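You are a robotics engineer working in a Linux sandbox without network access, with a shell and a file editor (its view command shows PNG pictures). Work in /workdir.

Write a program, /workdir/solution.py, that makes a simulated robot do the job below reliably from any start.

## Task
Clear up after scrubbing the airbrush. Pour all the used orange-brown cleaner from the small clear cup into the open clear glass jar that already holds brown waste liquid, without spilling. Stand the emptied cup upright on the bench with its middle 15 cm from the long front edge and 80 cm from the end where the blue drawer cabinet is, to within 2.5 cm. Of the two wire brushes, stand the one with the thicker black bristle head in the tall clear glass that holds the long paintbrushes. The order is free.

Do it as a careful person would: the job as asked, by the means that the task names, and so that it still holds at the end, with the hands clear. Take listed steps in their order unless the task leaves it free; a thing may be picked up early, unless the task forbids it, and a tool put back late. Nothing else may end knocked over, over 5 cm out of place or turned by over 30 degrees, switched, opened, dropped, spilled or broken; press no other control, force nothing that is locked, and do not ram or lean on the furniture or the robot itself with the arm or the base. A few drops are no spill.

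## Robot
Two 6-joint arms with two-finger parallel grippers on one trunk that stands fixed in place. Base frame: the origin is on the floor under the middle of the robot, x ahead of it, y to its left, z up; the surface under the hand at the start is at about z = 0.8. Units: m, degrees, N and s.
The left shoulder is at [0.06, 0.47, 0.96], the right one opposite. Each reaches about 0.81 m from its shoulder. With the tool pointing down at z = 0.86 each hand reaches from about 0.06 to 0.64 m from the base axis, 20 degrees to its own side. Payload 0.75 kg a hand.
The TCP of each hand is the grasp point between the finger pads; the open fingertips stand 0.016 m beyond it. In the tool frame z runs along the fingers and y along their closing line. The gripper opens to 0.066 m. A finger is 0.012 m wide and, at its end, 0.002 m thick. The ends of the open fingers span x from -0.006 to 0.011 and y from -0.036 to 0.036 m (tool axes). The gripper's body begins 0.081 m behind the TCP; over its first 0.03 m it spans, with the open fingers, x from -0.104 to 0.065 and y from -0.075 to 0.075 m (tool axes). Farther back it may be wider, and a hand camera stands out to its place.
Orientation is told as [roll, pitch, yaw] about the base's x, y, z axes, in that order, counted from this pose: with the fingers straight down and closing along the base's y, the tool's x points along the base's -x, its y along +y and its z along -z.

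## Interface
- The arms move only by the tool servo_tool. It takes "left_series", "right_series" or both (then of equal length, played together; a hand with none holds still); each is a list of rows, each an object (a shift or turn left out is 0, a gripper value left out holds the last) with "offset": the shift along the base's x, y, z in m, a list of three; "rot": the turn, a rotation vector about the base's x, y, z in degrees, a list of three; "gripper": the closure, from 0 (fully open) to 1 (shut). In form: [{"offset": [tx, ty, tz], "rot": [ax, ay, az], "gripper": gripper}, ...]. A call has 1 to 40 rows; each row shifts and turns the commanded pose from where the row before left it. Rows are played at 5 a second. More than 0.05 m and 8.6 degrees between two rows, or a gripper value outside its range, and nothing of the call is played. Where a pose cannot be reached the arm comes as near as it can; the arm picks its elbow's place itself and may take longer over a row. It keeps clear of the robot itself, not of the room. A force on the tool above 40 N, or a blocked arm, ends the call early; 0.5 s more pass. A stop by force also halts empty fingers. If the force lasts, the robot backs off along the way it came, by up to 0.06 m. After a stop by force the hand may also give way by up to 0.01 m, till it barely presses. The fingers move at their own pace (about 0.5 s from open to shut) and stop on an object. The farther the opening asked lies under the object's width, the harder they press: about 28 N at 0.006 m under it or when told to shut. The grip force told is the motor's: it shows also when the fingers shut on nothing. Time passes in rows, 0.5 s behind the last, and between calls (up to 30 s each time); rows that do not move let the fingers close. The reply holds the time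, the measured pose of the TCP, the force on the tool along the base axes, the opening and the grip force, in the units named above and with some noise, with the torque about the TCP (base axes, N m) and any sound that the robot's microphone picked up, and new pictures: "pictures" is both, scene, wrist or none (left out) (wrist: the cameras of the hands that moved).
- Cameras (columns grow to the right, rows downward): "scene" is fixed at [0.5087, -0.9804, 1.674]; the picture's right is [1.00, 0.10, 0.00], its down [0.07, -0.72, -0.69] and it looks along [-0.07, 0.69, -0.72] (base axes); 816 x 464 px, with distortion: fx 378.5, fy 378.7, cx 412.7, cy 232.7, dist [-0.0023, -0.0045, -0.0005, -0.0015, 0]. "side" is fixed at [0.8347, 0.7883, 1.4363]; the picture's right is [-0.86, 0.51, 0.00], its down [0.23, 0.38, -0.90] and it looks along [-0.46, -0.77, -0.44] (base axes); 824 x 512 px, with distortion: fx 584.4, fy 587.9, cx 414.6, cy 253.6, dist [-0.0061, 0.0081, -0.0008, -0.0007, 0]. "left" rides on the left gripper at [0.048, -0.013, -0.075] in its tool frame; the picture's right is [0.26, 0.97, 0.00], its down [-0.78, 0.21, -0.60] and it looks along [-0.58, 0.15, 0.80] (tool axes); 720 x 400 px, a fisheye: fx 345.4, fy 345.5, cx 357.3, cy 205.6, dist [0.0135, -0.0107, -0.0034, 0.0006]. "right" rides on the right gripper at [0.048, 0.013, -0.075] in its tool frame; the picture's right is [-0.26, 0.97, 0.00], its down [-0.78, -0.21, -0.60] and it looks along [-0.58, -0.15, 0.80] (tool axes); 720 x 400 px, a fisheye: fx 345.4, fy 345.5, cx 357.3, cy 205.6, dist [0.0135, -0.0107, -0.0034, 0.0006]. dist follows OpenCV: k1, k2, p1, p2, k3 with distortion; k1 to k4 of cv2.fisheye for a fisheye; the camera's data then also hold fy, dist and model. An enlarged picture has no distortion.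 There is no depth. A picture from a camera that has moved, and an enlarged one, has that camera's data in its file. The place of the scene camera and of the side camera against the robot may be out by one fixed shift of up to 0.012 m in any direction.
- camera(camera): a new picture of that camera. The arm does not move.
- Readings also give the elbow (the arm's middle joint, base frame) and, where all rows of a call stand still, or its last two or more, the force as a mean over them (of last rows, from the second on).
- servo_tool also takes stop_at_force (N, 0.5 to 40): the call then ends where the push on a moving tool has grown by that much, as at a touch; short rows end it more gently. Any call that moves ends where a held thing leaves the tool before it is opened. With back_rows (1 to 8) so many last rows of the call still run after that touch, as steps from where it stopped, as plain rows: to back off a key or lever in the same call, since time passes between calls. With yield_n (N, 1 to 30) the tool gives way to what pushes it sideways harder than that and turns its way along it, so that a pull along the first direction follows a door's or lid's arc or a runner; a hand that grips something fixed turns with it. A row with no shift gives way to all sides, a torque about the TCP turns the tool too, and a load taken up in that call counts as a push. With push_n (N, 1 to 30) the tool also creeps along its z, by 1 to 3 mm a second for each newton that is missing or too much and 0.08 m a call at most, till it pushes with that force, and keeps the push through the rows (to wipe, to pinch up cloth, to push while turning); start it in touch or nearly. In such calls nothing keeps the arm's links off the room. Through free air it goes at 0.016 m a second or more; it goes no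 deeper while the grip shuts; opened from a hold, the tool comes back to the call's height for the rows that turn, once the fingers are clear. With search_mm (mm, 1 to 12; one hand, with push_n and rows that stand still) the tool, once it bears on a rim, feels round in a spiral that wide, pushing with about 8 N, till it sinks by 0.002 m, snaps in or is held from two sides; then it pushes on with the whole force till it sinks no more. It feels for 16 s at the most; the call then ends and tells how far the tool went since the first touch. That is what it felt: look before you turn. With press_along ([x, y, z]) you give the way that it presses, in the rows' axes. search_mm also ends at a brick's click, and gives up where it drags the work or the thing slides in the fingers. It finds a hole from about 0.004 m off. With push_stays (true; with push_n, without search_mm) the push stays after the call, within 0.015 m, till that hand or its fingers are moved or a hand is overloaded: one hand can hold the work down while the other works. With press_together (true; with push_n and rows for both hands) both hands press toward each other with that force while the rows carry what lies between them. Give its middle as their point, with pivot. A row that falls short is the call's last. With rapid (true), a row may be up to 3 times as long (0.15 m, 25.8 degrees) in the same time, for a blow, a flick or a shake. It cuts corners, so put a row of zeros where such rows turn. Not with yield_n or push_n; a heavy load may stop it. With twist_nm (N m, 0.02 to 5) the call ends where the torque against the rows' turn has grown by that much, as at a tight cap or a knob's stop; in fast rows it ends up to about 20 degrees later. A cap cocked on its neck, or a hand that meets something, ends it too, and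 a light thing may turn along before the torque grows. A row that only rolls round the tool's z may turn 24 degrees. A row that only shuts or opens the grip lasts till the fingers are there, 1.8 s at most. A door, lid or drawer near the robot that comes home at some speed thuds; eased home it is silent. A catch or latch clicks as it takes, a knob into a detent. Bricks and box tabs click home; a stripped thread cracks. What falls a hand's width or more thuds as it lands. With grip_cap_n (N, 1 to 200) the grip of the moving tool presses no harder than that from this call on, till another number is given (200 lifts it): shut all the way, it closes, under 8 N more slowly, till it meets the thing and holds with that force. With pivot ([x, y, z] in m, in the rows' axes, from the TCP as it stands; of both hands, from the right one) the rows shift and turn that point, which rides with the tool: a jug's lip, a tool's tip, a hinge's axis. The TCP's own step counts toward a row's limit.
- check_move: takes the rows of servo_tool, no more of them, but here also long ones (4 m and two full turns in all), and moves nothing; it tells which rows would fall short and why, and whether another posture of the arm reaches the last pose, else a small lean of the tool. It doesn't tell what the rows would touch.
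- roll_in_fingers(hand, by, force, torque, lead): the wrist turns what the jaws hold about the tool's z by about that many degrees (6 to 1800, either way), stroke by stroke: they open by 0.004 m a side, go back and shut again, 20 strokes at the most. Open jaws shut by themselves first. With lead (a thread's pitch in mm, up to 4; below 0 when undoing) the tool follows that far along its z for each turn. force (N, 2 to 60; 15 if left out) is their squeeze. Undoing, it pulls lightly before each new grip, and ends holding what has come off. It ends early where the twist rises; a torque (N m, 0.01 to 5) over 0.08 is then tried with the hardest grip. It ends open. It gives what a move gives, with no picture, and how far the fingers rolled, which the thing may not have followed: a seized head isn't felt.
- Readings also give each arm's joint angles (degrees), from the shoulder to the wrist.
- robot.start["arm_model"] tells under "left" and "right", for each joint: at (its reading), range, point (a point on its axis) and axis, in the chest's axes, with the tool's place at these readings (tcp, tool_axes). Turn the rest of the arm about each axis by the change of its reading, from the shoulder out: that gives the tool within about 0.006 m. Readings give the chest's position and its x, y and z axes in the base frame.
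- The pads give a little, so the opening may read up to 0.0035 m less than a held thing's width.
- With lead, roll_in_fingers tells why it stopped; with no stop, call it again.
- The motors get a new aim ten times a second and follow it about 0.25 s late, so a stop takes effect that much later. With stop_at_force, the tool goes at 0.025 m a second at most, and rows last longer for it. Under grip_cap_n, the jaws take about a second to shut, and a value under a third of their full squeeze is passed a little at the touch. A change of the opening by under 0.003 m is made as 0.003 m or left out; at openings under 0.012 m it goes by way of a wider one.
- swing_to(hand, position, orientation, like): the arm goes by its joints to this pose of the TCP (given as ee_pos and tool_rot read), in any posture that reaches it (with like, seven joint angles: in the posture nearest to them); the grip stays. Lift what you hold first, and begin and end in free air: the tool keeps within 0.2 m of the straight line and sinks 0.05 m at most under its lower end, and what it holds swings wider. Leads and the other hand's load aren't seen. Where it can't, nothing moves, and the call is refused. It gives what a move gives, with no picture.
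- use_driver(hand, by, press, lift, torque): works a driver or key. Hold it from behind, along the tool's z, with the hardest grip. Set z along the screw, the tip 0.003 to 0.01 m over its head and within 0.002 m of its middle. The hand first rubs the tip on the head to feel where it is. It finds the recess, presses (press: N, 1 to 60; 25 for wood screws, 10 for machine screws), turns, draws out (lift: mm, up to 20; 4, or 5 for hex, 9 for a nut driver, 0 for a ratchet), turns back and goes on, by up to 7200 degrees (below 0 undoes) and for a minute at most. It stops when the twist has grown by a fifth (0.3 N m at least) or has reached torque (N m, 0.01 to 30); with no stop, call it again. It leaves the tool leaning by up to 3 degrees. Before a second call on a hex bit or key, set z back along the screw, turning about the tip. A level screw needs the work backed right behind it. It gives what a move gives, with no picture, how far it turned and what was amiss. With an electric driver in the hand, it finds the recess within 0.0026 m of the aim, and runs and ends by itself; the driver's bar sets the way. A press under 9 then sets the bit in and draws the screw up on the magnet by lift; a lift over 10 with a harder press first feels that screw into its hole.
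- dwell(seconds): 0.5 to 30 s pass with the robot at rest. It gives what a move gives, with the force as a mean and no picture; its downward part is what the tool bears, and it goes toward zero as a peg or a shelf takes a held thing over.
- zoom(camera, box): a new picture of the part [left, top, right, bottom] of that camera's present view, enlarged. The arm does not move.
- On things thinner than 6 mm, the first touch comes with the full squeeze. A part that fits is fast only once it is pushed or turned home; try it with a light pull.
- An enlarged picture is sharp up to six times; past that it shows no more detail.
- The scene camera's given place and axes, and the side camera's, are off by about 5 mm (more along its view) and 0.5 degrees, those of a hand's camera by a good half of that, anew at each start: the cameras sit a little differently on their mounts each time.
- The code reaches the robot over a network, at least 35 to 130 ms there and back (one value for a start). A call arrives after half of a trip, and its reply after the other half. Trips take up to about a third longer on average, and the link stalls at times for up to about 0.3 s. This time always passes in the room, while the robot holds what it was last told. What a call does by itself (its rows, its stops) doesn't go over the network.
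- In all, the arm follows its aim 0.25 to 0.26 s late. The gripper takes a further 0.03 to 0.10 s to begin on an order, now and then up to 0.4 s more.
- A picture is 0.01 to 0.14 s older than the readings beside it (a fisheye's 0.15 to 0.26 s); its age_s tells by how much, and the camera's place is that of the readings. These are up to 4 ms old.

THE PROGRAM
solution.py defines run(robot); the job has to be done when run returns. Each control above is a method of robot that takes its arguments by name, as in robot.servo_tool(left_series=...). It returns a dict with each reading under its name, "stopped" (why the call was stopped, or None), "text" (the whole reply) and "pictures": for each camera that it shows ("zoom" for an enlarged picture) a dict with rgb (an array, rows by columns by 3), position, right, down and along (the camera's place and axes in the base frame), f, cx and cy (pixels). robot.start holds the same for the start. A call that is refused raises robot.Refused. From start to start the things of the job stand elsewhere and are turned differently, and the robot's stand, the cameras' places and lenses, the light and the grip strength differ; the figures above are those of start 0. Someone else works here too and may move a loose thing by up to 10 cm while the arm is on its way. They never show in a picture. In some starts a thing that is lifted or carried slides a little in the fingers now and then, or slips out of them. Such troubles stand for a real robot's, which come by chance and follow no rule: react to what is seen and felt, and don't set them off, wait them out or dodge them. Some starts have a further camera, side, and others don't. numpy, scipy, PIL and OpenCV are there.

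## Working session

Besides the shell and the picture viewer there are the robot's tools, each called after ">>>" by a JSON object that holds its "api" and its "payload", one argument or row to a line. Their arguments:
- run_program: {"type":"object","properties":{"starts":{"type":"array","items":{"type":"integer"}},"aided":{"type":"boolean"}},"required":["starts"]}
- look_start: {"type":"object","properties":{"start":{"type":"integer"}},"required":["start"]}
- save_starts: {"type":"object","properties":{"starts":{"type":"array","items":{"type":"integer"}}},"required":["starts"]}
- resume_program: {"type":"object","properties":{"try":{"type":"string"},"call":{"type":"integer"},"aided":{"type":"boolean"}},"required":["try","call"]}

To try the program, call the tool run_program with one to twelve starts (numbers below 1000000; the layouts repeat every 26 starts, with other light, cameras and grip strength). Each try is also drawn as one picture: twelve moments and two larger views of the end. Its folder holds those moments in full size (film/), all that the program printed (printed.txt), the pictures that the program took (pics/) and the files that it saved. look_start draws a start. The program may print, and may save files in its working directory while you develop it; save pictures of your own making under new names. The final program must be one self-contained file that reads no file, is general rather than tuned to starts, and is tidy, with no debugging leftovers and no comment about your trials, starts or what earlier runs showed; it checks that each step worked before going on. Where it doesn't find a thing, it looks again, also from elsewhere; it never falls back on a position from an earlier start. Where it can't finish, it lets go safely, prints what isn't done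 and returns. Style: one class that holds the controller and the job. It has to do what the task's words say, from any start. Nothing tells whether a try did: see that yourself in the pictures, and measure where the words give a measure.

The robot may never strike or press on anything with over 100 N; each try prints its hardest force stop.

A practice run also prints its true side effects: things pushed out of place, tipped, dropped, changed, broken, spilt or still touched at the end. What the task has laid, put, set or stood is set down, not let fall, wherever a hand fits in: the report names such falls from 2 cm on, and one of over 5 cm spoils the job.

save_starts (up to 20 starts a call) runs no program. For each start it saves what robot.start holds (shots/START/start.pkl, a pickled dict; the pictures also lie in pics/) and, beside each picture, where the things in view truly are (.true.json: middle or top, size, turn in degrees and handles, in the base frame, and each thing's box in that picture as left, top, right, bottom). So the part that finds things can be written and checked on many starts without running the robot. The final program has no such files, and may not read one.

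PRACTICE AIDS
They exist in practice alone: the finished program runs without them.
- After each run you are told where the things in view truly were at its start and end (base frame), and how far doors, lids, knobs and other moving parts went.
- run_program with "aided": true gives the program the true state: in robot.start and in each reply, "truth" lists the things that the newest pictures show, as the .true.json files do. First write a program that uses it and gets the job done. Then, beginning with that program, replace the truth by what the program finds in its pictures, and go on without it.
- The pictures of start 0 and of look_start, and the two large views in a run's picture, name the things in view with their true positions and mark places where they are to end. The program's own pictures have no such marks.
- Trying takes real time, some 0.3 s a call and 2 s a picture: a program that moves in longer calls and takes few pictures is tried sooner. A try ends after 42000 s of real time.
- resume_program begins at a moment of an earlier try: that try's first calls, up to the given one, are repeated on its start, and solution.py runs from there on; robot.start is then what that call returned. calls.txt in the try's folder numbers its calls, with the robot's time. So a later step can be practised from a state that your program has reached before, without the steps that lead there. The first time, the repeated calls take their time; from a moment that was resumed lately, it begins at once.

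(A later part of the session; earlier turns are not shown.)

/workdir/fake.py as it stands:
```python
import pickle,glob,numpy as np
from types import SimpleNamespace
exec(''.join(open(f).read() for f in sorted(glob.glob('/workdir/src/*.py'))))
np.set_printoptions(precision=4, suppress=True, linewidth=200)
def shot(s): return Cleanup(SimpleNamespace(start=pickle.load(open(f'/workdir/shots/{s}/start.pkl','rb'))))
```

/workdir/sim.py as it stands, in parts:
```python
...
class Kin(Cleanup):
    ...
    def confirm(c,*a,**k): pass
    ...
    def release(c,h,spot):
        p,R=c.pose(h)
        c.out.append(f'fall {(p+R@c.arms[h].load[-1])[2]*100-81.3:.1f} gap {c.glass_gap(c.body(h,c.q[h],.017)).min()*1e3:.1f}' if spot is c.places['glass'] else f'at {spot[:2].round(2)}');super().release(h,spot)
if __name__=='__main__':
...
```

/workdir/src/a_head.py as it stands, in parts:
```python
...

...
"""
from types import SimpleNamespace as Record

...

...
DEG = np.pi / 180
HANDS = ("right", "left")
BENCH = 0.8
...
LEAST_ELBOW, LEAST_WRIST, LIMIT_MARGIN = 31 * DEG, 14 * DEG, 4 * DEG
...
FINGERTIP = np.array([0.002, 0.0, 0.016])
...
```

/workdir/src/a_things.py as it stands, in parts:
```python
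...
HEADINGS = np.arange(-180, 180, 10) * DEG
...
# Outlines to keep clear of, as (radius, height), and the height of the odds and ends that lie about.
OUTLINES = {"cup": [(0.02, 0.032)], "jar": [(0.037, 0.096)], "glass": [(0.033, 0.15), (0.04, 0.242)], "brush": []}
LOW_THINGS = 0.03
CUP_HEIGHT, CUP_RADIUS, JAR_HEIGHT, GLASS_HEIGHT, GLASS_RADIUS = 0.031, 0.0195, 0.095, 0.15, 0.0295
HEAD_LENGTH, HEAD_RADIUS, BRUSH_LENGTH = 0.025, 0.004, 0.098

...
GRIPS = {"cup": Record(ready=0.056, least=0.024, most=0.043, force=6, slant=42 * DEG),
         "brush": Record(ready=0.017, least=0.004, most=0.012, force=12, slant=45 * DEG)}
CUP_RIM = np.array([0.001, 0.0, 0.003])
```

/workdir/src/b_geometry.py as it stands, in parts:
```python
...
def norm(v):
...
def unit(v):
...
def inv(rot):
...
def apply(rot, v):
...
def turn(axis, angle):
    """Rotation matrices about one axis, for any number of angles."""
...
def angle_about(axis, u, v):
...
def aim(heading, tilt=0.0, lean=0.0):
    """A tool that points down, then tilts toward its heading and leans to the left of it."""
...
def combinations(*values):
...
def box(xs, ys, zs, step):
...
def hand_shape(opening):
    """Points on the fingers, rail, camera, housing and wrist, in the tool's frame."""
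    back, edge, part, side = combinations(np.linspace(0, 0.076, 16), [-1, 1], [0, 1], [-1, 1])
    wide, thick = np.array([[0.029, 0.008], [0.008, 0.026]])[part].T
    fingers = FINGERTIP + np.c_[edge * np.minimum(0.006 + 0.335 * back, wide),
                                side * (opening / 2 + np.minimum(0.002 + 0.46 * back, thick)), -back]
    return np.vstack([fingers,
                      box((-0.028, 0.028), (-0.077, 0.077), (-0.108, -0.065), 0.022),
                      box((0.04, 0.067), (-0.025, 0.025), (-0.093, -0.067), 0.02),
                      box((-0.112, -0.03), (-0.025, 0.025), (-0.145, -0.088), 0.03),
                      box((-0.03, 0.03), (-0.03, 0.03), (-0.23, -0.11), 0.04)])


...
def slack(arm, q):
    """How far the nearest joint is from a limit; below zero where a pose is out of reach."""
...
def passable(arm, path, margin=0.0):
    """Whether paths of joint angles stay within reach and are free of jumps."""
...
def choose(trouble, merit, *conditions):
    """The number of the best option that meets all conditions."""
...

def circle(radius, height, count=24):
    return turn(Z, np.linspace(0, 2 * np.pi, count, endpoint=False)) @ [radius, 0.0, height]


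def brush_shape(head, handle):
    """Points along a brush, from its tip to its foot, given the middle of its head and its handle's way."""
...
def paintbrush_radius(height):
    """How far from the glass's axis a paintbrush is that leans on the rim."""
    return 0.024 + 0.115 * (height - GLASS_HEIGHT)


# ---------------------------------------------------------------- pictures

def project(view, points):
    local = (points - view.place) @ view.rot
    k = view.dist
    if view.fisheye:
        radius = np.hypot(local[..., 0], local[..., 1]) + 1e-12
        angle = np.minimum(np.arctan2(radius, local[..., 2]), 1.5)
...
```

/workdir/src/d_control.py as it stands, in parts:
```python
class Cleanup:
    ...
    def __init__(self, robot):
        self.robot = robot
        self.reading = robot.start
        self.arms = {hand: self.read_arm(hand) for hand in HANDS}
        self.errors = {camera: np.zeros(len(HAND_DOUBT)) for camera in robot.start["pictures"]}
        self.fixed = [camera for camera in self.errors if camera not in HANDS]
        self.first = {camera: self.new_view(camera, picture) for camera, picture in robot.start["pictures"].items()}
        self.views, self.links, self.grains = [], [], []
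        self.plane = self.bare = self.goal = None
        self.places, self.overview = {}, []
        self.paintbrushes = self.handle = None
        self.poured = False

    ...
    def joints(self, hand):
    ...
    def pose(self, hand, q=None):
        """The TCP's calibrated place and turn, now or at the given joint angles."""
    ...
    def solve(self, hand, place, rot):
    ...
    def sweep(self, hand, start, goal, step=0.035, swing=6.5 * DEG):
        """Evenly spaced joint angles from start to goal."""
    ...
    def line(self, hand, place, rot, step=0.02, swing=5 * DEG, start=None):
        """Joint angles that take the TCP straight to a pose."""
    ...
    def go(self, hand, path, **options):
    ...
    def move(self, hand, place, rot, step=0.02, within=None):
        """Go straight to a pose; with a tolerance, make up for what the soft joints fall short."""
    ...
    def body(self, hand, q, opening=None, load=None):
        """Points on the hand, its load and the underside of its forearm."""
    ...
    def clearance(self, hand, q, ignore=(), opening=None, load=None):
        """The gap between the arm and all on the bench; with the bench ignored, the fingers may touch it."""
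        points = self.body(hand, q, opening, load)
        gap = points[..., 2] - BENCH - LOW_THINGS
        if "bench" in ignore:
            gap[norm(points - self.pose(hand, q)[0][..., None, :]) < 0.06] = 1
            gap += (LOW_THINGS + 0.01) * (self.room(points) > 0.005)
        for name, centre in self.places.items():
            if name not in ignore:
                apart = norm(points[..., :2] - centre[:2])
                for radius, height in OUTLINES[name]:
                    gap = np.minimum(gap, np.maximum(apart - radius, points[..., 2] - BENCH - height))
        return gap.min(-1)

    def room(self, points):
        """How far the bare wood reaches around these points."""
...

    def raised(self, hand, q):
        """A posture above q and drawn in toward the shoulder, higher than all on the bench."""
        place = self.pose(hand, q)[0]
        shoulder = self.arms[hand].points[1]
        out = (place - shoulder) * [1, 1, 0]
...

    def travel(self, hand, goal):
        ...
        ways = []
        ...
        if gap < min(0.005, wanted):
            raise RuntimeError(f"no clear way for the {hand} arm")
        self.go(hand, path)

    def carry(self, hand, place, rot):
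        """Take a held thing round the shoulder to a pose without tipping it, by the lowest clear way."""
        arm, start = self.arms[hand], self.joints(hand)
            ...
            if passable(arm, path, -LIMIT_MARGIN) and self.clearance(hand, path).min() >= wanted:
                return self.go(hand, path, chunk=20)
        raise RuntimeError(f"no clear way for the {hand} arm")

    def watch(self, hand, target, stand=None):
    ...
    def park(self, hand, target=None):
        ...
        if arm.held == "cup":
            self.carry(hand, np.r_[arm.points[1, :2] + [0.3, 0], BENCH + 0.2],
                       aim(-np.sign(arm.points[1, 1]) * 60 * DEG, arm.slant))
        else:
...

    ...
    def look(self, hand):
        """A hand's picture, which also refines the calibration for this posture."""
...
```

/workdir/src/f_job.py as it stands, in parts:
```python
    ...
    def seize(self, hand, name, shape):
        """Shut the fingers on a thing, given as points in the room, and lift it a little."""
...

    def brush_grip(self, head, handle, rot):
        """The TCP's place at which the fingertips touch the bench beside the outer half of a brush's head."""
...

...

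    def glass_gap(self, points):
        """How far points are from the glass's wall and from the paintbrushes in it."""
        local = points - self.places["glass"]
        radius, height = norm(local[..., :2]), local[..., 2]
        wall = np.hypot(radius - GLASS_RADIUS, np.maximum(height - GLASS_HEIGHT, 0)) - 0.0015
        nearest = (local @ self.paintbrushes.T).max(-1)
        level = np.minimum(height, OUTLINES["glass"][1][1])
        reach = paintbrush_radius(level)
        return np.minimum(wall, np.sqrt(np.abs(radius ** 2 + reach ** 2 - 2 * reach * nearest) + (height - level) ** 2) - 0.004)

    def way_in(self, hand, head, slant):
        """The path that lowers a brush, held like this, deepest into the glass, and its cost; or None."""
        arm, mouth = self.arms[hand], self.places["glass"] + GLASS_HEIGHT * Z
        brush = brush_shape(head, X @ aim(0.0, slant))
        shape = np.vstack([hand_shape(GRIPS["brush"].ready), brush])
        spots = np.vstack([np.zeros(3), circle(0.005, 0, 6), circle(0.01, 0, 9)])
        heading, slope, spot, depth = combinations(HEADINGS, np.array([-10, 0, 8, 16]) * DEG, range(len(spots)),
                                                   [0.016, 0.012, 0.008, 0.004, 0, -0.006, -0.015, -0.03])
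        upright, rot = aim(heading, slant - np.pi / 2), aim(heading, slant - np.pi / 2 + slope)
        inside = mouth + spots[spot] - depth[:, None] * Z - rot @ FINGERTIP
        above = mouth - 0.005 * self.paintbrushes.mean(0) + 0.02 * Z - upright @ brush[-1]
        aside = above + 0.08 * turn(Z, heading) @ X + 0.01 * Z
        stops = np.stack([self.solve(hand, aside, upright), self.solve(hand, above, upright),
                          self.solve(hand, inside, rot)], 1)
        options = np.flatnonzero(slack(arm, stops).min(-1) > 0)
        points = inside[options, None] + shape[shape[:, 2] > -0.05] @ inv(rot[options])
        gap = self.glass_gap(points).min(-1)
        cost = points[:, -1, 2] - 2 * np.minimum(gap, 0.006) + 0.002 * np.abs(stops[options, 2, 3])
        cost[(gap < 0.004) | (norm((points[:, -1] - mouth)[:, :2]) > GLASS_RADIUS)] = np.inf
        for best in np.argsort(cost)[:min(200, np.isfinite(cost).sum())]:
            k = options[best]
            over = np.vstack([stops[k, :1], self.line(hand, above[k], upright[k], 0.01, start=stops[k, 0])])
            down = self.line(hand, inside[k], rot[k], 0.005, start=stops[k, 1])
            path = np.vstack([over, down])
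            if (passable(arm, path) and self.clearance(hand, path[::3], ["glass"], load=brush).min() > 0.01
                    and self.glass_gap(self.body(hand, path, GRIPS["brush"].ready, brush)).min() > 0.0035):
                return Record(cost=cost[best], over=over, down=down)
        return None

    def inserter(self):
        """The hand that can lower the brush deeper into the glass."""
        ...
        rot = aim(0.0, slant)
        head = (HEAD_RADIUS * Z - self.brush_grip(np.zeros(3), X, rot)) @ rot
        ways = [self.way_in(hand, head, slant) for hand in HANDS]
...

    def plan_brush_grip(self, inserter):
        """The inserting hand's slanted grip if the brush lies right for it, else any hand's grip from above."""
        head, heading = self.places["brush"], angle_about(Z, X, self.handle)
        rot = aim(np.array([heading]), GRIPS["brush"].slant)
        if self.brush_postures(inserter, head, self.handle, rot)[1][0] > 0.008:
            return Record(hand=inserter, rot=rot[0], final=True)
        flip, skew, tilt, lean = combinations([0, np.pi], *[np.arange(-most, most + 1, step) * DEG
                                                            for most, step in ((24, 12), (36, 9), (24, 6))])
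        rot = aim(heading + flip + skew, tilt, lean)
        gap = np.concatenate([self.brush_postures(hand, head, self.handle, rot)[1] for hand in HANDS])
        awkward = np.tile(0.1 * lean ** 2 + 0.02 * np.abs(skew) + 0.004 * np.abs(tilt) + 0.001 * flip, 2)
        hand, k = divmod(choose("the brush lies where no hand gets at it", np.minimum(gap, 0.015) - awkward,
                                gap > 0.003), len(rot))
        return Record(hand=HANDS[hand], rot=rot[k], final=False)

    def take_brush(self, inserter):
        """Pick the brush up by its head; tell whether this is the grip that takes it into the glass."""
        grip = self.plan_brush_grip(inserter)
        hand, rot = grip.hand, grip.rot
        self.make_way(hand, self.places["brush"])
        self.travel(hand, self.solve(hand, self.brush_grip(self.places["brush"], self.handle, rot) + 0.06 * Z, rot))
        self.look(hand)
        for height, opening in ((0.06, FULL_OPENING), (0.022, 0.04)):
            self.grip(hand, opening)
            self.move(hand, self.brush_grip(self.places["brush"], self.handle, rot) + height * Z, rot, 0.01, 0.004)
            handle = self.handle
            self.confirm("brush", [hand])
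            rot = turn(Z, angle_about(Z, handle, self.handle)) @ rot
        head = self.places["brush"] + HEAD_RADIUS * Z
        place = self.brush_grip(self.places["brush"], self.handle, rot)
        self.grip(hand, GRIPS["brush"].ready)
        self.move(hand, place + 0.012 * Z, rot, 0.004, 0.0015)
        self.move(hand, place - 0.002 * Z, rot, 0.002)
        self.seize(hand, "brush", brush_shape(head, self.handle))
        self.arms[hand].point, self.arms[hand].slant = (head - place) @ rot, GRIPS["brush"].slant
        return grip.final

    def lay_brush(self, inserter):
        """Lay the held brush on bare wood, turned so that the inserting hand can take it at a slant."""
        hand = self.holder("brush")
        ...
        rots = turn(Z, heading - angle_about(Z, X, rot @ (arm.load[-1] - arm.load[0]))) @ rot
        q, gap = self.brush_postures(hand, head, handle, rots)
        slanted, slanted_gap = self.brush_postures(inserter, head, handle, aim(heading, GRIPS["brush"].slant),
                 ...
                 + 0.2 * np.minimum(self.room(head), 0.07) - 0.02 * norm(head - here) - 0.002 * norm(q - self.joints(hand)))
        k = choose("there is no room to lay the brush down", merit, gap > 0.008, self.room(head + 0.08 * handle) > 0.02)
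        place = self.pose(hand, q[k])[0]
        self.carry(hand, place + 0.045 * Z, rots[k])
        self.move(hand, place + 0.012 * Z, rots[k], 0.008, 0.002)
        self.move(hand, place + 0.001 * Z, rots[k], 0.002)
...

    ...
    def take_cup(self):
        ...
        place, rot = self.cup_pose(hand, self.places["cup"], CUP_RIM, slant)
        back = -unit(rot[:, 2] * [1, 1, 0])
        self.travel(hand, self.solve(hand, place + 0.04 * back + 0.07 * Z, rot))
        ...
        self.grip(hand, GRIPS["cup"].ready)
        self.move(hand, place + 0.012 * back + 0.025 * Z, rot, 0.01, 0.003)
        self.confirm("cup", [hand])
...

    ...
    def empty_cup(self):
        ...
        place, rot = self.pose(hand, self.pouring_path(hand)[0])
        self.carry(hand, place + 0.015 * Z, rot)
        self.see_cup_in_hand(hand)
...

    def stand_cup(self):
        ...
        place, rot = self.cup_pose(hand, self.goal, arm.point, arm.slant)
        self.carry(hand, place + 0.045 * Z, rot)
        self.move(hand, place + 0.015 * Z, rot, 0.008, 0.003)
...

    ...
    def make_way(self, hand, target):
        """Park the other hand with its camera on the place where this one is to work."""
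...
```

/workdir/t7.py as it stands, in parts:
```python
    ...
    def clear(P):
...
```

View /workdir/v/a.png

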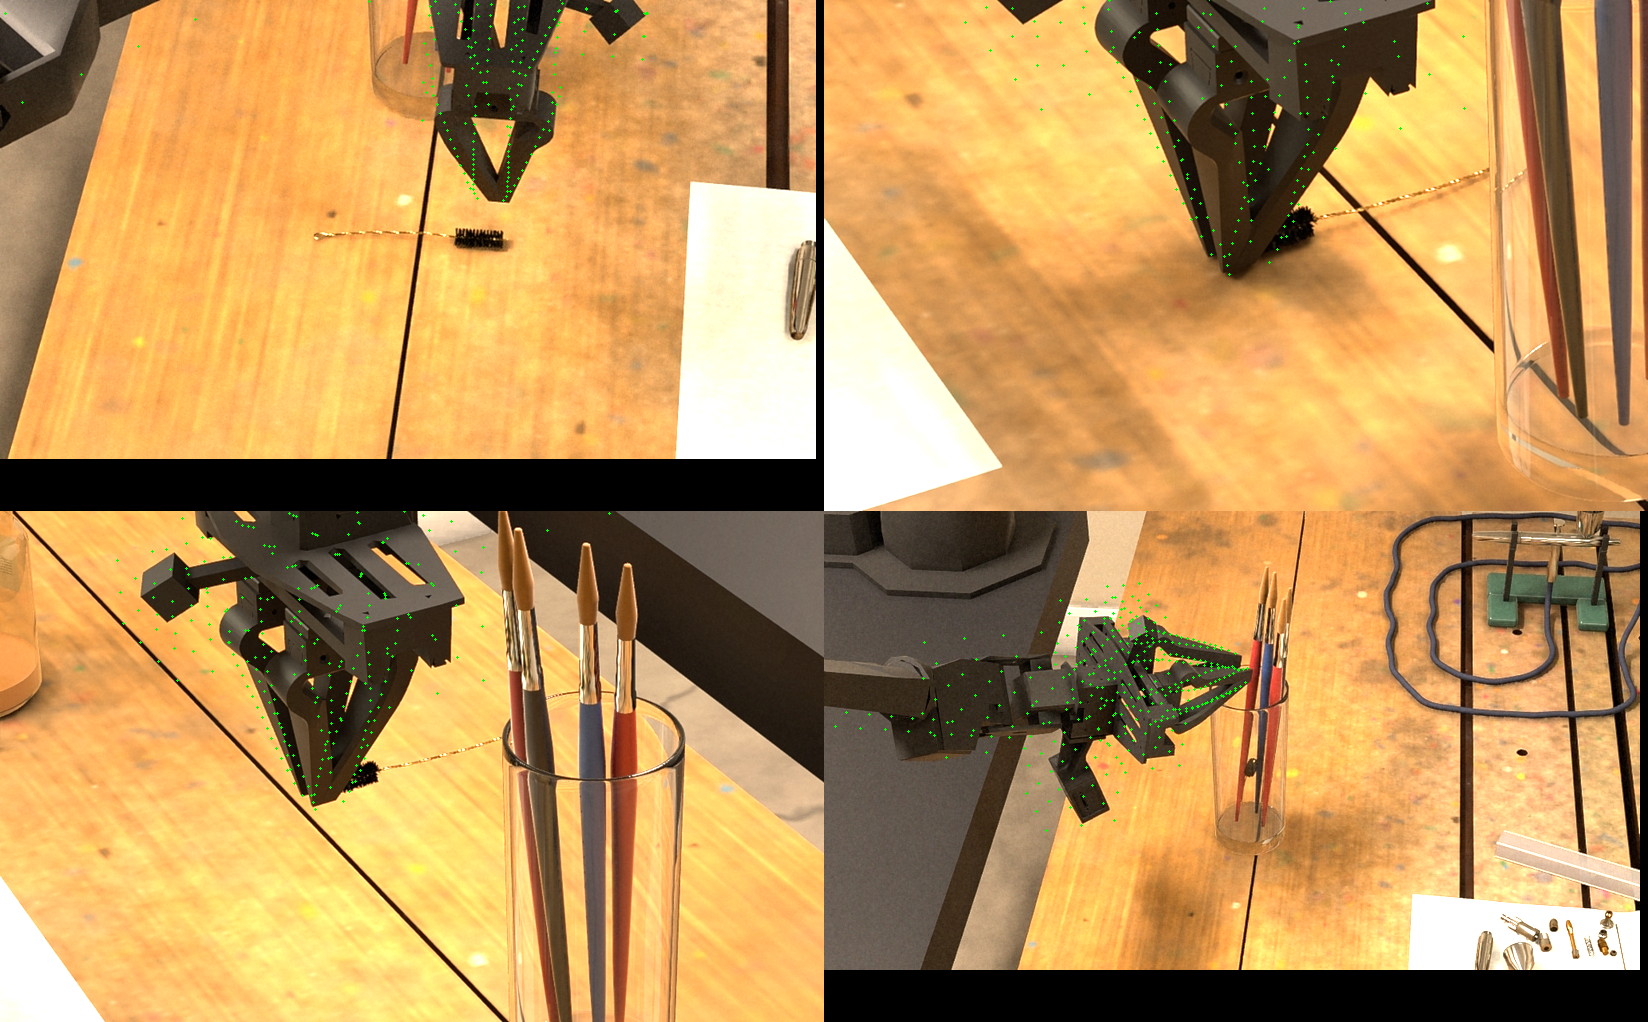

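```bash
cd /workdir && cat > ed.py <<'EOF'
def sub(p,a,b):
    p='/workdir/src/'+p;s=open(p).read();assert s.count(a)==1,(s.count(a),a);open(p,'w').write(s.replace(a,b))
def span(p,a,b,new):
    p='/workdir/src/'+p;s=open(p).read();assert s.count(a)==1,(s.count(a),a);i=s.index(a);j=s.index(b,i+1) if b else len(s);open(p,'w').write(s[:i]+new+s[j:])
EOF
python3 - <<'EOF'
from ed import *
span('b_geometry.py',"    back, edge, part, side = comb","    return np.vstack([fingers",'''    back, corner, side = combinations(np.linspace(0, 0.076, 16), range(4), [-1, 1])
    front, rear = np.minimum(0.006 + 0.3 * back, 0.026), -np.minimum(0.006 + 0.38 * back, 0.03)
    thick = np.minimum(0.002 + 0.46 * back, 0.028)
    fingers = FINGERTIP + np.c_[np.choose(corner, [rear, front, front, front - 0.012]),
                                side * (opening / 2 + np.choose(corner, [np.minimum(thick, 0.01), 0, thick, thick])), -back]
''')
span('d_control.py',"    def raised(","    def carry(",'''    def ways_out(self, hand, q):
        """Paths from a posture: none, straight up or back, and on to a posture higher than all on the bench."""
        arm, (place, rot) = self.arms[hand], self.pose(hand, q)
        ways = [q[None]]
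        for way, length in ((Z, 0.1), (-rot[:, 2], 0.1), (Z, 0.25), (Z - rot[:, 2], 0.14)):
            path = np.vstack([q, self.line(hand, place + length * way, rot, start=q)])
            while len(path) > 1 and not passable(arm, path, -LIMIT_MARGIN / 2):
                path = path[:-1]
            ways.append(path)
        for path in ways[:]:
            out = (self.pose(hand, path[-1])[0] - arm.points[1]) * [1, 1, 0]
            above = arm.points[1] * [1, 1, 0] + unit(out) * np.clip(norm(out), 0.25, 0.5) + (BENCH + 0.35) * Z
            high = self.solve(hand, above, aim(angle_about(Z, X, out), 20 * DEG))
            ways.append(np.vstack([path, self.sweep(hand, path[-1], np.r_[high[:5], path[-1, 5]])]))
        return ways

    def travel(self, hand, goal):
        """Go to a posture by the shortest of several ways that keeps clear."""
        start = self.joints(hand)
        wanted = min(0.035, self.clearance(hand, np.array([start, goal])).min() - 0.002)
        pairs = [(out, back) for out in self.ways_out(hand, start) for back in self.ways_out(hand, goal)]
        best = Record(gap=-1.0)
        for out, back in sorted(pairs, key=lambda pair: len(pair[0]) + len(pair[1])):
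            across = self.sweep(hand, out[-1], back[-1], 0.03, 6 * DEG)
            path = np.vstack([out[1:], across, back[-2::-1]])
            gap = self.clearance(hand, path).min()
            if gap > best.gap + 0.001:
                best = Record(gap=gap, path=path)
            if gap >= wanted:
                break
        if best.gap < min(0.006, wanted):
            raise RuntimeError(f"there is no clear way for the {hand} arm")
        self.go(hand, self.eased(hand, np.vstack([start, best.path])))

    def eased(self, hand, path):
        """The same path in shorter steps where it comes near something."""
        gap = self.clearance(hand, path)
        pace = np.clip(np.minimum(gap[1:], gap[:-1]) / 0.04, 0.3, 1)
        return np.vstack([self.sweep(hand, a, b, 0.036 * share, 7 * DEG * share)
                          for a, b, share in zip(path, path[1:], pace)])

''')
sub('d_control.py','raise RuntimeError(f"no clear way for the {hand} arm")','raise RuntimeError(f"there is no clear way to carry the {arm.held}")')
sub('d_control.py',"pairs = [(out, back) for out in self.ways_out(hand, start) for back in self.ways_out(hand, goal)]","pairs = product(self.ways_out(hand, start), self.ways_out(hand, goal))")
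sub('a_head.py',"from types import","from itertools import product\nfrom types import")
sub('b_geometry.py','def circle(','''def stand_off(place, rot, distance):
    """A place on the way to a grip: a little above it and this far back along the fingers."""
    return place + 0.013 * Z - distance * rot[..., 2]


def circle(''')
sub('a_things.py','ready=0.017, least=0.004, most=0.012','ready=0.0135, least=0.004, most=0.0115')
span('f_job.py',"    def brush_grip(","    def glass_gap(",'''    def brush_grip(self, head, rot, final):
        """The TCP's place with the fingertips on the bench beside the head; beside its tip for the final grip."""
        tips = apply(rot[..., None, :, :], FINGERTIP + box((-0.006, 0.006), (-0.005, 0.005), (0, 0), 1))
        pinch = rot @ (FINGERTIP - HEAD_RADIUS * Z - 0.008 * final * X)
        return head - pinch * [1, 1, 0] - tips[..., 2:].min(-2) * Z

    def brush_postures(self, hand, head, rot, final):
        """Joint angles for these grips on a lying brush, and their clearance; none where out of reach."""
        place = self.brush_grip(head, rot, final)
        q = np.stack([self.solve(hand, stop, rot) for stop in (place + 0.045 * Z, place, stand_off(place, rot, 0.01),
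                                                               stand_off(place, rot, 0.06))], 1)
        fits = passable(self.arms[hand], q)
        gap = np.full(len(q), -1.0)
        for part in np.array_split(np.flatnonzero(fits), fits.sum() // 200 + 1):
            gap[part] = self.clearance(hand, q[part], ["bench"], 0.04, np.zeros((0, 3))).min(-1)
        return q[:, 1], gap

''')
sub('f_job.py',"self.brush_grip(np.zeros(3), X, rot)","self.brush_grip(np.zeros(3), rot, True)")
span('f_job.py',"        spots = np.vstack([np.zeros(3), circle(0.005","        above = mouth",'''        heading, slope, ahead, aside, depth = combinations(
            HEADINGS, np.array([-12, 0, 8, 14, 20]) * DEG, [-0.012, -0.008, -0.004, 0, 0.004, 0.008], [-0.006, 0, 0.006],
            [0.019, 0.016, 0.013, 0.01, 0.006, 0, -0.01, -0.025])
        upright, rot = aim(heading, slant - np.pi / 2), aim(heading, slant - np.pi / 2 + slope)
        inside = mouth + apply(turn(Z, heading), np.c_[ahead, aside, -depth]) - rot @ FINGERTIP
''')
sub('f_job.py',"        aside = above + 0.08","        outside = above + 0.08")
sub('f_job.py',"self.solve(hand, aside, upright)","self.solve(hand, outside, upright)")
span('f_job.py',"    def plan_brush_grip(","    def lay_brush(",'''    def plan_brush_grip(self, inserter):
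        """The inserting hand's slanted grip if the brush lies right for it, else any hand's grip."""
        head, heading = self.places["brush"], angle_about(Z, X, self.handle)
        rot = aim(np.array([heading]), GRIPS["brush"].slant)
        if self.brush_postures(inserter, head, rot, True)[1][0] > 0.008:
            return Record(hand=inserter, rot=rot[0], final=True)
        flip, skew, tilt, lean = combinations([0, np.pi], *[np.arange(-most, most + 1, step) * DEG
                                                            for most, step in ((36, 12), (45, 9), (24, 6))])
        rot = aim(heading + flip + skew, tilt, lean)
        gap = np.concatenate([self.brush_postures(hand, head, rot, False)[1] for hand in HANDS])
        awkward = np.tile(0.12 * lean ** 2 + 0.03 * skew ** 2 + 0.002 * np.abs(tilt) + 0.0003 * flip, 2)
        hand, k = divmod(choose("the brush lies where no hand gets at it", np.minimum(gap, 0.02) - awkward,
                                gap > 0.004), len(rot))
        return Record(hand=HANDS[hand], rot=rot[k], final=False)

    def take_brush(self, inserter):
        """Pick the brush up by its head; tell whether this is the grip that takes it into the glass."""
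        grip = self.plan_brush_grip(inserter)
        hand, rot = grip.hand, grip.rot
        place = self.brush_grip(self.places["brush"], rot, grip.final)
        self.make_way(hand, self.places["brush"])
        self.grip(hand, 0.04)
        self.travel(hand, self.solve(hand, stand_off(place, rot, 0.06), rot))
        self.look(hand)
        for distance in (0.06, 0.01):
            self.move(hand, stand_off(place, rot, distance), rot, 0.008, 0.004)
            handle = self.handle
            self.confirm("brush", [hand])
            rot = turn(Z, angle_about(Z, handle, self.handle)) @ rot
            place = self.brush_grip(self.places["brush"], rot, grip.final)
        self.grip(hand, 0.018 + HEAD_LENGTH * abs(self.handle @ rot[:, 1]))
        self.move(hand, stand_off(place, rot, 0), rot, 0.004, 0.0015)
        self.move(hand, place - 0.002 * Z, rot, 0.002)
        head, handle = self.places["brush"] + HEAD_RADIUS * Z, unit(np.cross(Z, rot[:, 1]))
        self.arms[hand].point, self.arms[hand].slant = (head - place) @ rot, GRIPS["brush"].slant
        self.seize(hand, "brush", brush_shape(head, handle * np.sign(handle @ self.handle)))
        return grip.final

''')
span('f_job.py',"        q, gap = self.brush_postures(hand, head, handle, rots)","        ease = ",'''        q, gap = self.brush_postures(hand, head, rots, False)
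        slanted, slanted_gap = self.brush_postures(inserter, head, aim(heading, GRIPS["brush"].slant), True)
''')
span('f_job.py',"        back = -unit(rot[:, 2]","        self.look(hand)","        self.travel(hand, self.solve(hand, stand_off(place, rot, 0.08), rot))\n")
sub('f_job.py',"place + 0.012 * back + 0.025 * Z","stand_off(place, rot, 0.02)")
EOF
sed -i 's/c.q\[h\],.017/c.q[h],.0135/' sim.py; python3 sim.py 0 | sed 's/r:cup tilt 42 lean -*0//'
```

```text
0 r:brush tilt 9 lean -6 hd 180 gap 19 | at [ 0.42 -0.08] | r:brush tilt 45 lean 0 hd 120 gap 25 | fall 4.6 gap 3.5 |  hd 30 gap 9 | at [ 0.39 -0.15] 521 2s
1 r:brush tilt -9 lean 0 hd 180 gap 29 | at [ 0.39 -0.05] | l:brush tilt 45 lean 0 hd -20 gap 25 | fall 4.6 gap 3.9 |  hd 30 gap 9 | at [ 0.39 -0.1 ] 649 2s
2 r:brush tilt 0 lean -12 hd -180 gap 20 | at [ 0.33 -0.02] | r:brush tilt 45 lean 0 hd 120 gap 25 | fall 4.6 gap 3.9 |  hd 30 gap 9 | at [ 0.39 -0.1 ] 564 2s
3 r:brush tilt -9 lean -0 hd -180 gap 69 | at [0.33 0.01] | l:brush tilt 45 lean -0 hd -140 gap 25 | fall 5.0 gap 4.2 |  hd 30 gap 9 | at [ 0.39 -0.1 ] 580 2s
4 FAIL neither hand can get into the glass stand_brush/inserter/choose |  hd 30 gap 9 | at [ 0.34 -0.1 ] 295 1s
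5 r:brush tilt -9 lean -0 hd -180 gap 69 | at [ 0.39 -0.05] | l:brush tilt 45 lean 0 hd -20 gap 25 | fall 4.6 gap 3.8 |  hd 30 gap 9 | at [ 0.39 -0.1 ] 634 2s
6 FAIL neither hand can get into the glass stand_brush/inserter/choose |  hd 30 gap 9 | at [ 0.39 -0.1 ] 283 1s
7 r:brush tilt -9 lean 0 hd 180 gap 69 | at [ 0.39 -0.05] | l:brush tilt 45 lean 0 hd -20 gap 25 | fall 4.5 gap 3.8 |  hd 30 gap 9 | at [ 0.39 -0.1 ] 629 2s
8 r:brush tilt 0 lean 0 hd -180 gap 69 | at [ 0.33 -0.05] | r:brush tilt 45 lean 0 hd 140 gap 25 | fall 5.9 gap 6.9 |  hd 10 gap 9 | at [ 0.34 -0.15] 536 2s
9 r:brush tilt -9 lean -0 hd -180 gap 34 | at [ 0.39 -0.05] | l:brush tilt 45 lean 0 hd -20 gap 25 | fall 4.5 gap 3.7 |  hd 30 gap 9 | at [ 0.39 -0.1 ] 623 2s
10 r:brush tilt 0 lean -0 hd 180 gap 69 | at [ 0.39 -0.05] | l:brush tilt 45 lean 0 hd -20 gap 25 | fall 5.0 gap 4.0 |  hd 30 gap 9 | at [ 0.39 -0.15] 642 2s
11 r:brush tilt 0 lean 0 hd 180 gap 49 | at [ 0.36 -0.02] | l:brush tilt 45 lean 0 hd 0 gap 25 | fall 4.6 gap 4.0 |  hd 10 gap 9 | at [ 0.34 -0.15] 625 2s
12 r:brush tilt -9 lean 0 hd 180 gap 66 | at [ 0.39 -0.05] | l:brush tilt 45 lean 0 hd -20 gap 25 | fall 4.5 gap 3.9 |  hd 30 gap 9 | at [ 0.39 -0.1 ] 674 2s
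13 r:brush tilt 9 lean -6 hd -180 gap 25 | at [ 0.33 -0.05] | l:brush tilt 45 lean 0 hd 0 gap 23 | fall 4.5 gap 3.8 |  hd 30 gap 9 | at [ 0.34 -0.1 ] 613 2s
14 r:brush tilt -9 lean 0 hd 180 gap 64 | at [ 0.39 -0.05] | l:brush tilt 45 lean 0 hd -20 gap 25 | fall 4.6 gap 3.8 |  hd 30 gap 9 | at [ 0.39 -0.1 ] 658 2s
15 r:brush tilt 0 lean 0 hd -180 gap 54 | at [ 0.36 -0.02] | l:brush tilt 45 lean 0 hd 0 gap 25 | fall 4.5 gap 3.7 |  hd 30 gap 9 | at [ 0.34 -0.1 ] 612 2s
16 r:brush tilt -45 lean 0 hd -156 gap 5 | FAIL there is no room to lay the brush down stand_brush/lay_brush/choose |  hd 30 gap 9 | at [ 0.34 -0.1 ] 372 1s
17 r:brush tilt 0 lean -0 hd 180 gap 69 | at [ 0.39 -0.05] | l:brush tilt 45 lean 0 hd -20 gap 25 | fall 4.6 gap 3.7 |  hd 30 gap 9 | at [ 0.39 -0.15] 652 2s
18 r:brush tilt -9 lean 0 hd 180 gap 44 | at [ 0.39 -0.05] | l:brush tilt 45 lean 0 hd -20 gap 25 | fall 5.8 gap 7.6 |  hd 30 gap 9 | at [ 0.39 -0.1 ] 626 2s
19 r:brush tilt 45 lean 6 hd 12 gap 17 | at [ 0.36 -0.38] | r:brush tilt 45 lean -0 hd 140 gap 25 | fall 5.0 gap 6.7 |  hd 10 gap 9 | at [ 0.34 -0.15] 575 2s
20 r:brush tilt 44 lean 12 hd 12 gap 13 | at [0.3  0.16] | l:brush tilt 45 lean 0 hd -140 gap 25 | fall 5.0 gap 5.7 |  hd 10 gap 9 | at [ 0.34 -0.15] 637 2s
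21 r:brush tilt -0 lean 12 hd -0 gap 15 | FAIL there is no clear way to carry the brush stand_brush/lay_brush/carry |  hd 30 gap 9 | at [ 0.39 -0.1 ] 320 1s
22 FAIL neither hand can get into the glass stand_brush/inserter/choose |  hd 30 gap 9 | at [ 0.39 -0.1 ] 284 1s
23 r:brush tilt -9 lean -0 hd -180 gap 54 | at [ 0.39 -0.05] | l:brush tilt 45 lean 0 hd -20 gap 25 | fall 4.6 gap 3.8 |  hd 30 gap 9 | at [ 0.39 -0.1 ] 646 2s
24 r:brush tilt -9 lean 0 hd 180 gap 22 | at [ 0.39 -0.05] | l:brush tilt 45 lean 0 hd -20 gap 25 | fall 5.9 gap 4.4 |  hd 30 gap 9 | at [ 0.39 -0.1 ] 597 2s
25 r:brush tilt -9 lean 0 hd 180 gap 69 | at [ 0.39 -0.05] | l:brush tilt 45 lean 0 hd -20 gap 25 | fall 4.6 gap 3.9 |  hd 30 gap 9 | at [ 0.39 -0.1 ] 621 2s
```

```bash
cd /workdir && python3 - <<'EOF'
from sim import *
for s in (4,6,22,8,18,24,3):
    c=Kin(s);g=c.places['glass'];free=angle_about(Z,X,-c.paintbrushes.mean(0));print(s,g,'free side',round(free/DEG))
    for h in HANDS:
      for t,z in((-45,.255),(-28,.14)):
        R=aim(free+HEADINGS[6:31],t*DEG);q=c.solve(h,g+z*Z-R@FINGERTIP,R);a=c.arms[h];m=np.minimum(q-a.limits[:,0],a.limits[:,1]-q)
        print('  ',h[0],t,''.join('.' if x.min()>0 else str(x.argmin()) for x in m))
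R=aim(free+HEADINGS[6:31],-28*DEG);sh=hand_shape(.0135)
for t in (-28,-45,-57):
  R=aim(free+HEADINGS[6:31],t*DEG);print((c.glass_gap((g+.165*Z+.008*turn(Z,free)@X-R@FINGERTIP)[:,None]+sh@inv(R)).min(-1)*1e3).round())
print(c.arms['left'].limits/DEG)
EOF
```

```text
4 [0.433 0.252 0.8  ] free side -34
   r -45 2222222222222222222444444
   r -28 2222222222222222222222222
   l -45 ......4444444444444......
   l -28 .........................
6 [0.484 0.092 0.8  ] free side -95
   r -45 2222222222222222222222224
   r -28 2222222222222222222222222
   l -45 .......222222444444444222
   l -28 .........2222222222222222
22 [0.378 0.21  0.8  ] free side -51
   r -45 2222222222222222222224444
   r -28 2222222222222222222222222
   l -45 .......4444444444444.....
   l -28 .........................
8 [0.307 0.138 0.8  ] free side -49
   r -45 22....5...222222222244444
   r -28 222...5..2222222222222222
   l -45 ......444444444444.......
   l -28 .........................
18 [0.507 0.148 0.8  ] free side 27
   r -45 2222222222224444444222222
   r -28 2222222222222222222222222
   l -45 2244444444422222........5
   l -28 222222222222222.........5
24 [0.428 0.139 0.8  ] free side -84
   r -45 2222222222222222222222244
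   r -28 2222222222222222222222222
   l -45 .........2224444444444222
   l -28 ............222222222....
3 [0.489 0.252 0.8  ] free side -94
   r -45 2222222222222222222222222
   r -28 2222222222222222222222222
   l -45 .5..........2244444444442
   l -28 .5..............222222...
[ 1. -4. -3. -1. -1. -3. -2. -2.  0.  6. 10. 14. 16. 15. 12.  8.  3. -2. -1. -2. -2. -3. -3. -3.  0.]
[-2. -4. -3. -2. -3. -3.  1.  6. 10. 13. 14. 14. 14. 14. 14. 13. 12.  8.  3. -3. -3. -3. -3. -3. -1.]
[-2. -3. -2. -2. -2.  0.  5. 10. 11. 11. 11. 11. 11. 11. 11. 11. 11. 11.  7.  2. -2. -3. -3. -2. -3.]
[[-171.  171.]
 [-100.   66.]
 [  31.  174.]
 [-171.  171.]
 [  14.  122.]
 [-171.  171.]]
```

```bash
cd /workdir && python3 - <<'EOF'
from ed import *
span('f_job.py',"    def glass_gap(","    def inserter(",'''    def glass_gap(self, points):
        """How far points are from the glass's wall and from the paintbrushes in it."""
        local = points - self.places["glass"]
        wall = np.hypot(norm(local[..., :2]) - GLASS_RADIUS, np.maximum(local[..., 2] - GLASS_HEIGHT, 0)) - 0.0015
        return np.minimum(wall, paintbrush_gap(local, self.paintbrushes))

    def way_in(self, hand, head, slant):
        """The path that lowers a brush, held like this, deepest into the glass, and its cost; or None."""
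        arm, mouth = self.arms[hand], self.places["glass"] + GLASS_HEIGHT * Z
        free = -unit(self.paintbrushes.mean(0))
        brush = brush_shape(head, X @ aim(0.0, slant))
        shape = np.vstack([hand_shape(GRIPS["brush"].ready), brush])
        heading, slope, lean = combinations(angle_about(Z, X, free) + np.arange(-70, 71, 10) * DEG,
                                            np.array([-22, -11, 0, 8, 14, 20]) * DEG, np.array([-12, 0, 12]) * DEG)
        rots = aim(heading, slant - np.pi / 2 + slope, lean)
        spots = mouth + box((-0.012, 0.012), (-0.012, 0.012), (0, 0), 0.0041)

        def options(anchor, heights):
            k, spot, height = combinations(range(len(rots)), range(len(spots)), heights)
            place = spots[spot] + height[:, None] * Z - rots[k] @ anchor
            q = self.solve(hand, place, rots[k])
            keep = slack(arm, q) > 0
            for part in (shape[shape[:, 2] > -0.015], shape):
                k, place, q = k[keep], place[keep], q[keep]
                gap = self.glass_gap(place[:, None] + part @ inv(rots[k])).min(-1)
                foot = place + rots[k] @ brush[-1] - mouth
                keep = (gap > 0.004) & (norm(foot[:, :2]) < GLASS_RADIUS - 0.006)
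            return place[keep], rots[k[keep]], q[keep], gap[keep], foot[keep]

        above, above_rot, above_q, above_gap, above_foot = options(brush[9], [0.05])
        outside = self.solve(hand, above + 0.06 * free + 0.005 * Z, above_rot)
        entry_cost = norm(above_foot[:, :2] - 0.005 * free[:2]) - 2 * np.minimum(above_gap, 0.012)
        entry_cost[slack(arm, outside) < 0] = np.inf
        if not np.isfinite(entry_cost).any():
            return None
        inside, rot, q, gap, foot = options(FINGERTIP, [-0.018, -0.015, -0.012, -0.009, -0.005, 0.002, 0.015])
        cost = foot[:, 2] - 1.5 * np.minimum(gap, 0.006)
        for k in np.argsort(cost)[np.unique((np.linspace(0, 1, 150, endpoint=False) ** 3 * len(cost)).astype(int))[:len(cost)]]:
            j = np.argmin(entry_cost + 0.02 * norm(above_q - q[k]))
            over = np.vstack([outside[j], self.line(hand, above[j], above_rot[j], 0.008, start=outside[j])])
            down = self.line(hand, inside[k], rot[k], 0.005, start=above_q[j])
            path = np.vstack([over, down])
            if (passable(arm, path) and self.clearance(hand, path[::3], ["glass"], load=brush).min() > 0.01
                    and self.glass_gap(self.body(hand, path, GRIPS["brush"].ready, brush)).min() > 0.0035):
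                return Record(cost=cost[k] + 0.2 * entry_cost[j], over=over, down=down)
        return None

''')
sub('b_geometry.py','''    return 0.024 + 0.115 * (height - GLASS_HEIGHT)
''','''    return 0.024 + 0.115 * (height - GLASS_HEIGHT)


def paintbrush_gap(points, sides):
    """How far points, counted from the glass's foot, are from paintbrushes that lean to these sides."""
    level = np.clip(points[..., 2], 0, PAINTBRUSH_HEIGHT)
    reach = paintbrush_radius(level)
    toward = reduce(np.maximum, (points @ side for side in sides))
    return np.sqrt(np.abs(norm(points - level[..., None] * Z) ** 2 + reach * (reach - 2 * toward))) - 0.004
''')
sub('a_head.py',"from itertools","from functools import reduce\nfrom itertools")
span('a_things.py',"OUTLINES = ","LOW_THINGS =",'OUTLINES = {"cup": (0.02, 0.032), "jar": (0.037, 0.096), "glass": (0.033, 0.15), "brush": (0.012, 0.008)}\n')
sub('a_things.py',"HEAD_LENGTH, HEAD_RADIUS, BRUSH_LENGTH = 0.025, 0.004, 0.098","HEAD_LENGTH, HEAD_RADIUS, BRUSH_LENGTH, PAINTBRUSH_HEIGHT = 0.025, 0.004, 0.098, 0.242")
span('d_control.py',"                apart = norm(points[..., :2] - centre[:2])","        return gap.min(-1)",'''                local, (radius, height) = points - centre, OUTLINES[name]
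                gap = np.minimum(gap, np.maximum(norm(local[..., :2]) - radius, local[..., 2] - height))
                if name == "glass":
                    gap = np.minimum(gap, paintbrush_gap(local, self.paintbrushes))
''')
sub('d_control.py',"self.paintbrushes = self.handle = None","self.paintbrushes, self.handle = circle(1, 0), None")
sub('f_job.py','''        flip, skew, tilt, lean = combinations([0, np.pi], *[np.arange(-most, most + 1, step) * DEG
                                                            for most, step in ((36, 12), (45, 9), (24, 6))])
''','''        flip, skew, tilt, lean = np.radians(combinations([0, 180], range(-36, 37, 12), range(-36, 46, 9), range(-24, 25, 6)))
''')
sub('d_control.py','''    def carry(self, hand, place, rot):
        """Take a held thing round the shoulder to a pose without tipping it, by the lowest clear way."""''','''    def level_way(self, hand, place, rot):
        """The lowest clear path that takes a held thing round the shoulder to a pose without tipping it."""''')
sub('d_control.py','''                return self.go(hand, path, chunk=20)
        raise RuntimeError(f"there is no clear way to carry the {arm.held}")
''','''                return path
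        return None

    def carry(self, hand, *poses):
        """Carry a thing to the first of these poses that has a level way; return which it was."""
        for number, pose in enumerate(poses):
            path = self.level_way(hand, *pose)
            if path is not None:
                self.go(hand, path, chunk=18)
                return number
        raise RuntimeError(f"there is no clear way to carry the {self.arms[hand].held}")
''')
sub('d_control.py','''            self.carry(hand, np.r_[arm.points[1, :2] + [0.3, 0], BENCH + 0.2],
                       aim(-np.sign(arm.points[1, 1]) * 60 * DEG, arm.slant))''','''            place = np.r_[arm.points[1, :2] + [0.3, 0], BENCH + 0.17]
            self.carry(hand, *[(place, aim(heading * DEG, arm.slant)) for heading in (60, -60, 100, -100)])''')
span('f_job.py','''        k = choose("there is no room to lay''','''        self.move(hand, place + 0.012 * Z, rots[k]''','''        best = [k for k in np.argsort(-merit) if gap[k] > 0.008 and self.room(head[k] + 0.08 * handle[k]) > 0.02][:60:2]
        places = self.brush_grip(head, rots, False)
        k = best[self.carry(hand, *zip(places[best] + 0.045 * Z, rots[best]))]
        place = places[k]
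''')
sub('f_job.py',"self.carry(hand, place + 0.015 * Z, rot)","self.carry(hand, (place + 0.015 * Z, rot))")
sub('f_job.py',"self.carry(hand, place + 0.045 * Z, rot)","self.carry(hand, (place + 0.045 * Z, rot))")
EOF
python3 sim.py 0 | sed 's/r:cup tilt 42 lean -*0//; s/:brush tilt//g' | cut -c1-150;  for k in 1 2 3 4; do python3 sim.py $k | grep -E "FAIL|fall [6-9]" | sed 's/r:cup tilt 42 lean -*0//; s/:brush tilt//g' & if [ $k = 2 ]; then wait; fi; done; wait
```

```text
< truncated: earlier output is in /tmp/bash_jobs.1000/6f982863d8e3/stdout >
 hd -180 gap 69 | at [0.33 0.04] | l 45 lean 0 hd -140 gap 25 | fall 4.7 gap 4.5 |  hd 30 gap 9 | at [ 0.39 -0.1 ] 579 7s
4 l 0 lean 0 hd -180 gap 69 | at [ 0.3  -0.02] | l 45 lean -0 hd -120 gap 25 | fall 6.7 gap 4.6 |  hd 30 gap 9 | at [ 0.34 -0.1 ] 550 7s
5 l -9 lean 0 hd 180 gap 69 | at [0.33 0.04] | l 45 lean 0 hd -100 gap 25 | fall 4.7 gap 4.3 |  hd 30 gap 9 | at [ 0.39 -0.1 ] 569 10s
6 r -27 lean 0 hd 180 gap 17 | at [ 0.39 -0.11] | r 45 lean 0 hd 140 gap 25 | fall 5.1 gap 5.3 |  hd 30 gap 9 | at [ 0.39 -0.1 ] 550 4s
7 r -9 lean 0 hd 180 gap 69 | at [0.33 0.04] | l 45 lean -0 hd -140 gap 25 | fall 4.7 gap 4.2 |  hd 30 gap 9 | at [ 0.39 -0.1 ] 587 9s
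8 r 0 lean 0 hd -180 gap 69 | at [ 0.33 -0.05] | r 45 lean 0 hd 140 gap 25 | fall 5.1 gap 5.5 |  hd 10 gap 9 | at [ 0.34 -0.15] 520 6s
9 l -9 lean 0 hd 180 gap 41 | at [0.3  0.16] | l 45 lean 0 hd -120 gap 25 | fall 4.7 gap 4.4 |  hd 30 gap 9 | at [ 0.39 -0.1 ] 541 10s
10 r 0 lean -0 hd 180 gap 69 | at [ 0.39 -0.05] | l 45 lean 0 hd -20 gap 25 | fall 4.5 gap 4.1 |  hd 30 gap 9 | at [ 0.39 -0.15] 631 6s
11 r 0 lean 0 hd 180 gap 56 | at [ 0.36 -0.02] | l 45 lean 0 hd 0 gap 25 | fall 4.7 gap 4.6 |  hd 10 gap 9 | at [ 0.34 -0.15] 621 9s
12 l -9 lean 0 hd 180 gap 38 | at [0.39 0.04] | l 45 lean 0 hd -20 gap 21 | fall 4.6 gap 4.3 |  hd 30 gap 9 | at [ 0.39 -0.1 ] 616 11s
13 r 0 lean 0 hd -180 gap 17 | at [ 0.33 -0.05] | l 45 lean 0 hd -20 gap 22 | fall 4.6 gap 4.5 |  hd 30 gap 9 | at [ 0.34 -0.1 ] 630 10s
14 l -9 lean 0 hd 180 gap 24 | at [0.39 0.01] | l 0 lean -0 hd -140 gap 31 | at [0.39 0.01] | l 45 lean 0 hd -20 gap 25 | fall 4.5 gap 4.2 |  hd 30 ga
15 r 0 lean 0 hd -180 gap 61 | at [ 0.36 -0.02] | l 45 lean 0 hd 0 gap 25 | fall 4.6 gap 4.4 |  hd 30 gap 9 | at [ 0.34 -0.1 ] 604 9s
16 r 45 lean -0 hd 12 gap 10 | at [ 0.33 -0.08] | l 45 lean 0 hd -20 gap 25 | fall 4.7 gap 4.4 |  hd 30 gap 9 | at [ 0.34 -0.1 ] 633 10s
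17 r 0 lean -0 hd 180 gap 69 | at [ 0.39 -0.05] | l 45 lean 0 hd -20 gap 25 | fall 4.7 gap 4.2 |  hd 30 gap 9 | at [ 0.39 -0.15] 652 9s
18 l -9 lean -0 hd -180 gap 51 | at [0.36 0.07] | l 45 lean -0 hd -100 gap 22 | fall 5.2 gap 5.8 |  hd 30 gap 9 | at [ 0.39 -0.1 ] 596 4s
19 l -36 lean -0 hd -168 gap 14 | at [ 0.3  -0.05] | r 0 lean 0 hd 120 gap 22 | at [ 0.27 -0.02] | r 45 lean 0 hd 120 gap 25 | fall 4.7 gap 4.3 |  hd 
20 l 45 lean 0 hd 12 gap 11 | FAIL there is no clear way to carry the brush stand_brush/lay_brush/carry |  hd 10 gap 9 | at [ 0.34 -0.15] 379 4s
21 r 9 lean 6 hd -12 gap 7 | at [ 0.39 -0.17] | l 45 lean 0 hd -60 gap 25 | fall 4.7 gap 4.4 |  hd 30 gap 9 | at [ 0.39 -0.1 ] 600 10s
22 r -9 lean -0 hd -180 gap 69 | at [ 0.39 -0.05] | l 45 lean 0 hd -20 gap 25 | fall 4.5 gap 4.0 |  hd 30 gap 9 | at [ 0.39 -0.1 ] 628 6s
23 r -9 lean -0 hd -180 gap 61 | at [ 0.39 -0.05] | l 45 lean 0 hd -20 gap 25 | fall 4.5 gap 4.2 |  hd 30 gap 9 | at [ 0.39 -0.1 ] 654 9s
24 r -9 lean 0 hd 180 gap 29 | at [ 0.39 -0.05] | l 45 lean 0 hd -20 gap 25 | fall 4.7 gap 4.3 |  hd 30 gap 9 | at [ 0.39 -0.1 ] 612 5s
25 r -9 lean 0 hd 180 gap 69 | at [ 0.39 -0.05] | l 45 lean 0 hd -20 gap 25 | fall 4.5 gap 4.1 |  hd 30 gap 9 | at [ 0.39 -0.1 ] 623 7s
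4 brush | l 0 lean -0 hd -59 gap 69 | at [0.36 0.04] | l 45 lean 0 hd -20 gap 25 | fall 6.7 gap 4.2 |  hd 30 gap 9 | at [ 0.34 -0.1 ] 538 7s
3 cup | r -9 lean -0 hd -180 gap 69 | at [0.33 0.04] | l 45 lean 0 hd -140 gap 25 | fall 4.7 gap 4.5 | FAIL the hand finds no room at the cup empty_cup/take_cup/cup_pose/choose | FAIL the hand finds no room at the cup stand_cup/take_cup/cup_pose/choose 329 6s
4 jar | l 0 lean 0 hd -180 gap 69 | at [ 0.3  -0.02] | l 45 lean -0 hd -120 gap 25 | fall 6.7 gap 4.6 |  hd 30 gap 9 | at [ 0.34 -0.1 ] 521 7s
14 cup | l -9 lean 0 hd 180 gap 24 | at [0.39 0.01] | l 0 lean -0 hd -140 gap 31 | at [0.39 0.01] | l 45 lean 0 hd -20 gap 25 | fall 4.5 gap 4.2 | FAIL the hand finds no room at the cup empty_cup/take_cup/cup_pose/choose | FAIL the hand finds no room at the cup stand_cup/take_cup/cup_pose/choose 396 12s
Still running in the background as job /tmp/bash_jobs.1000/6f982863d8e3 (pid 2046).
```

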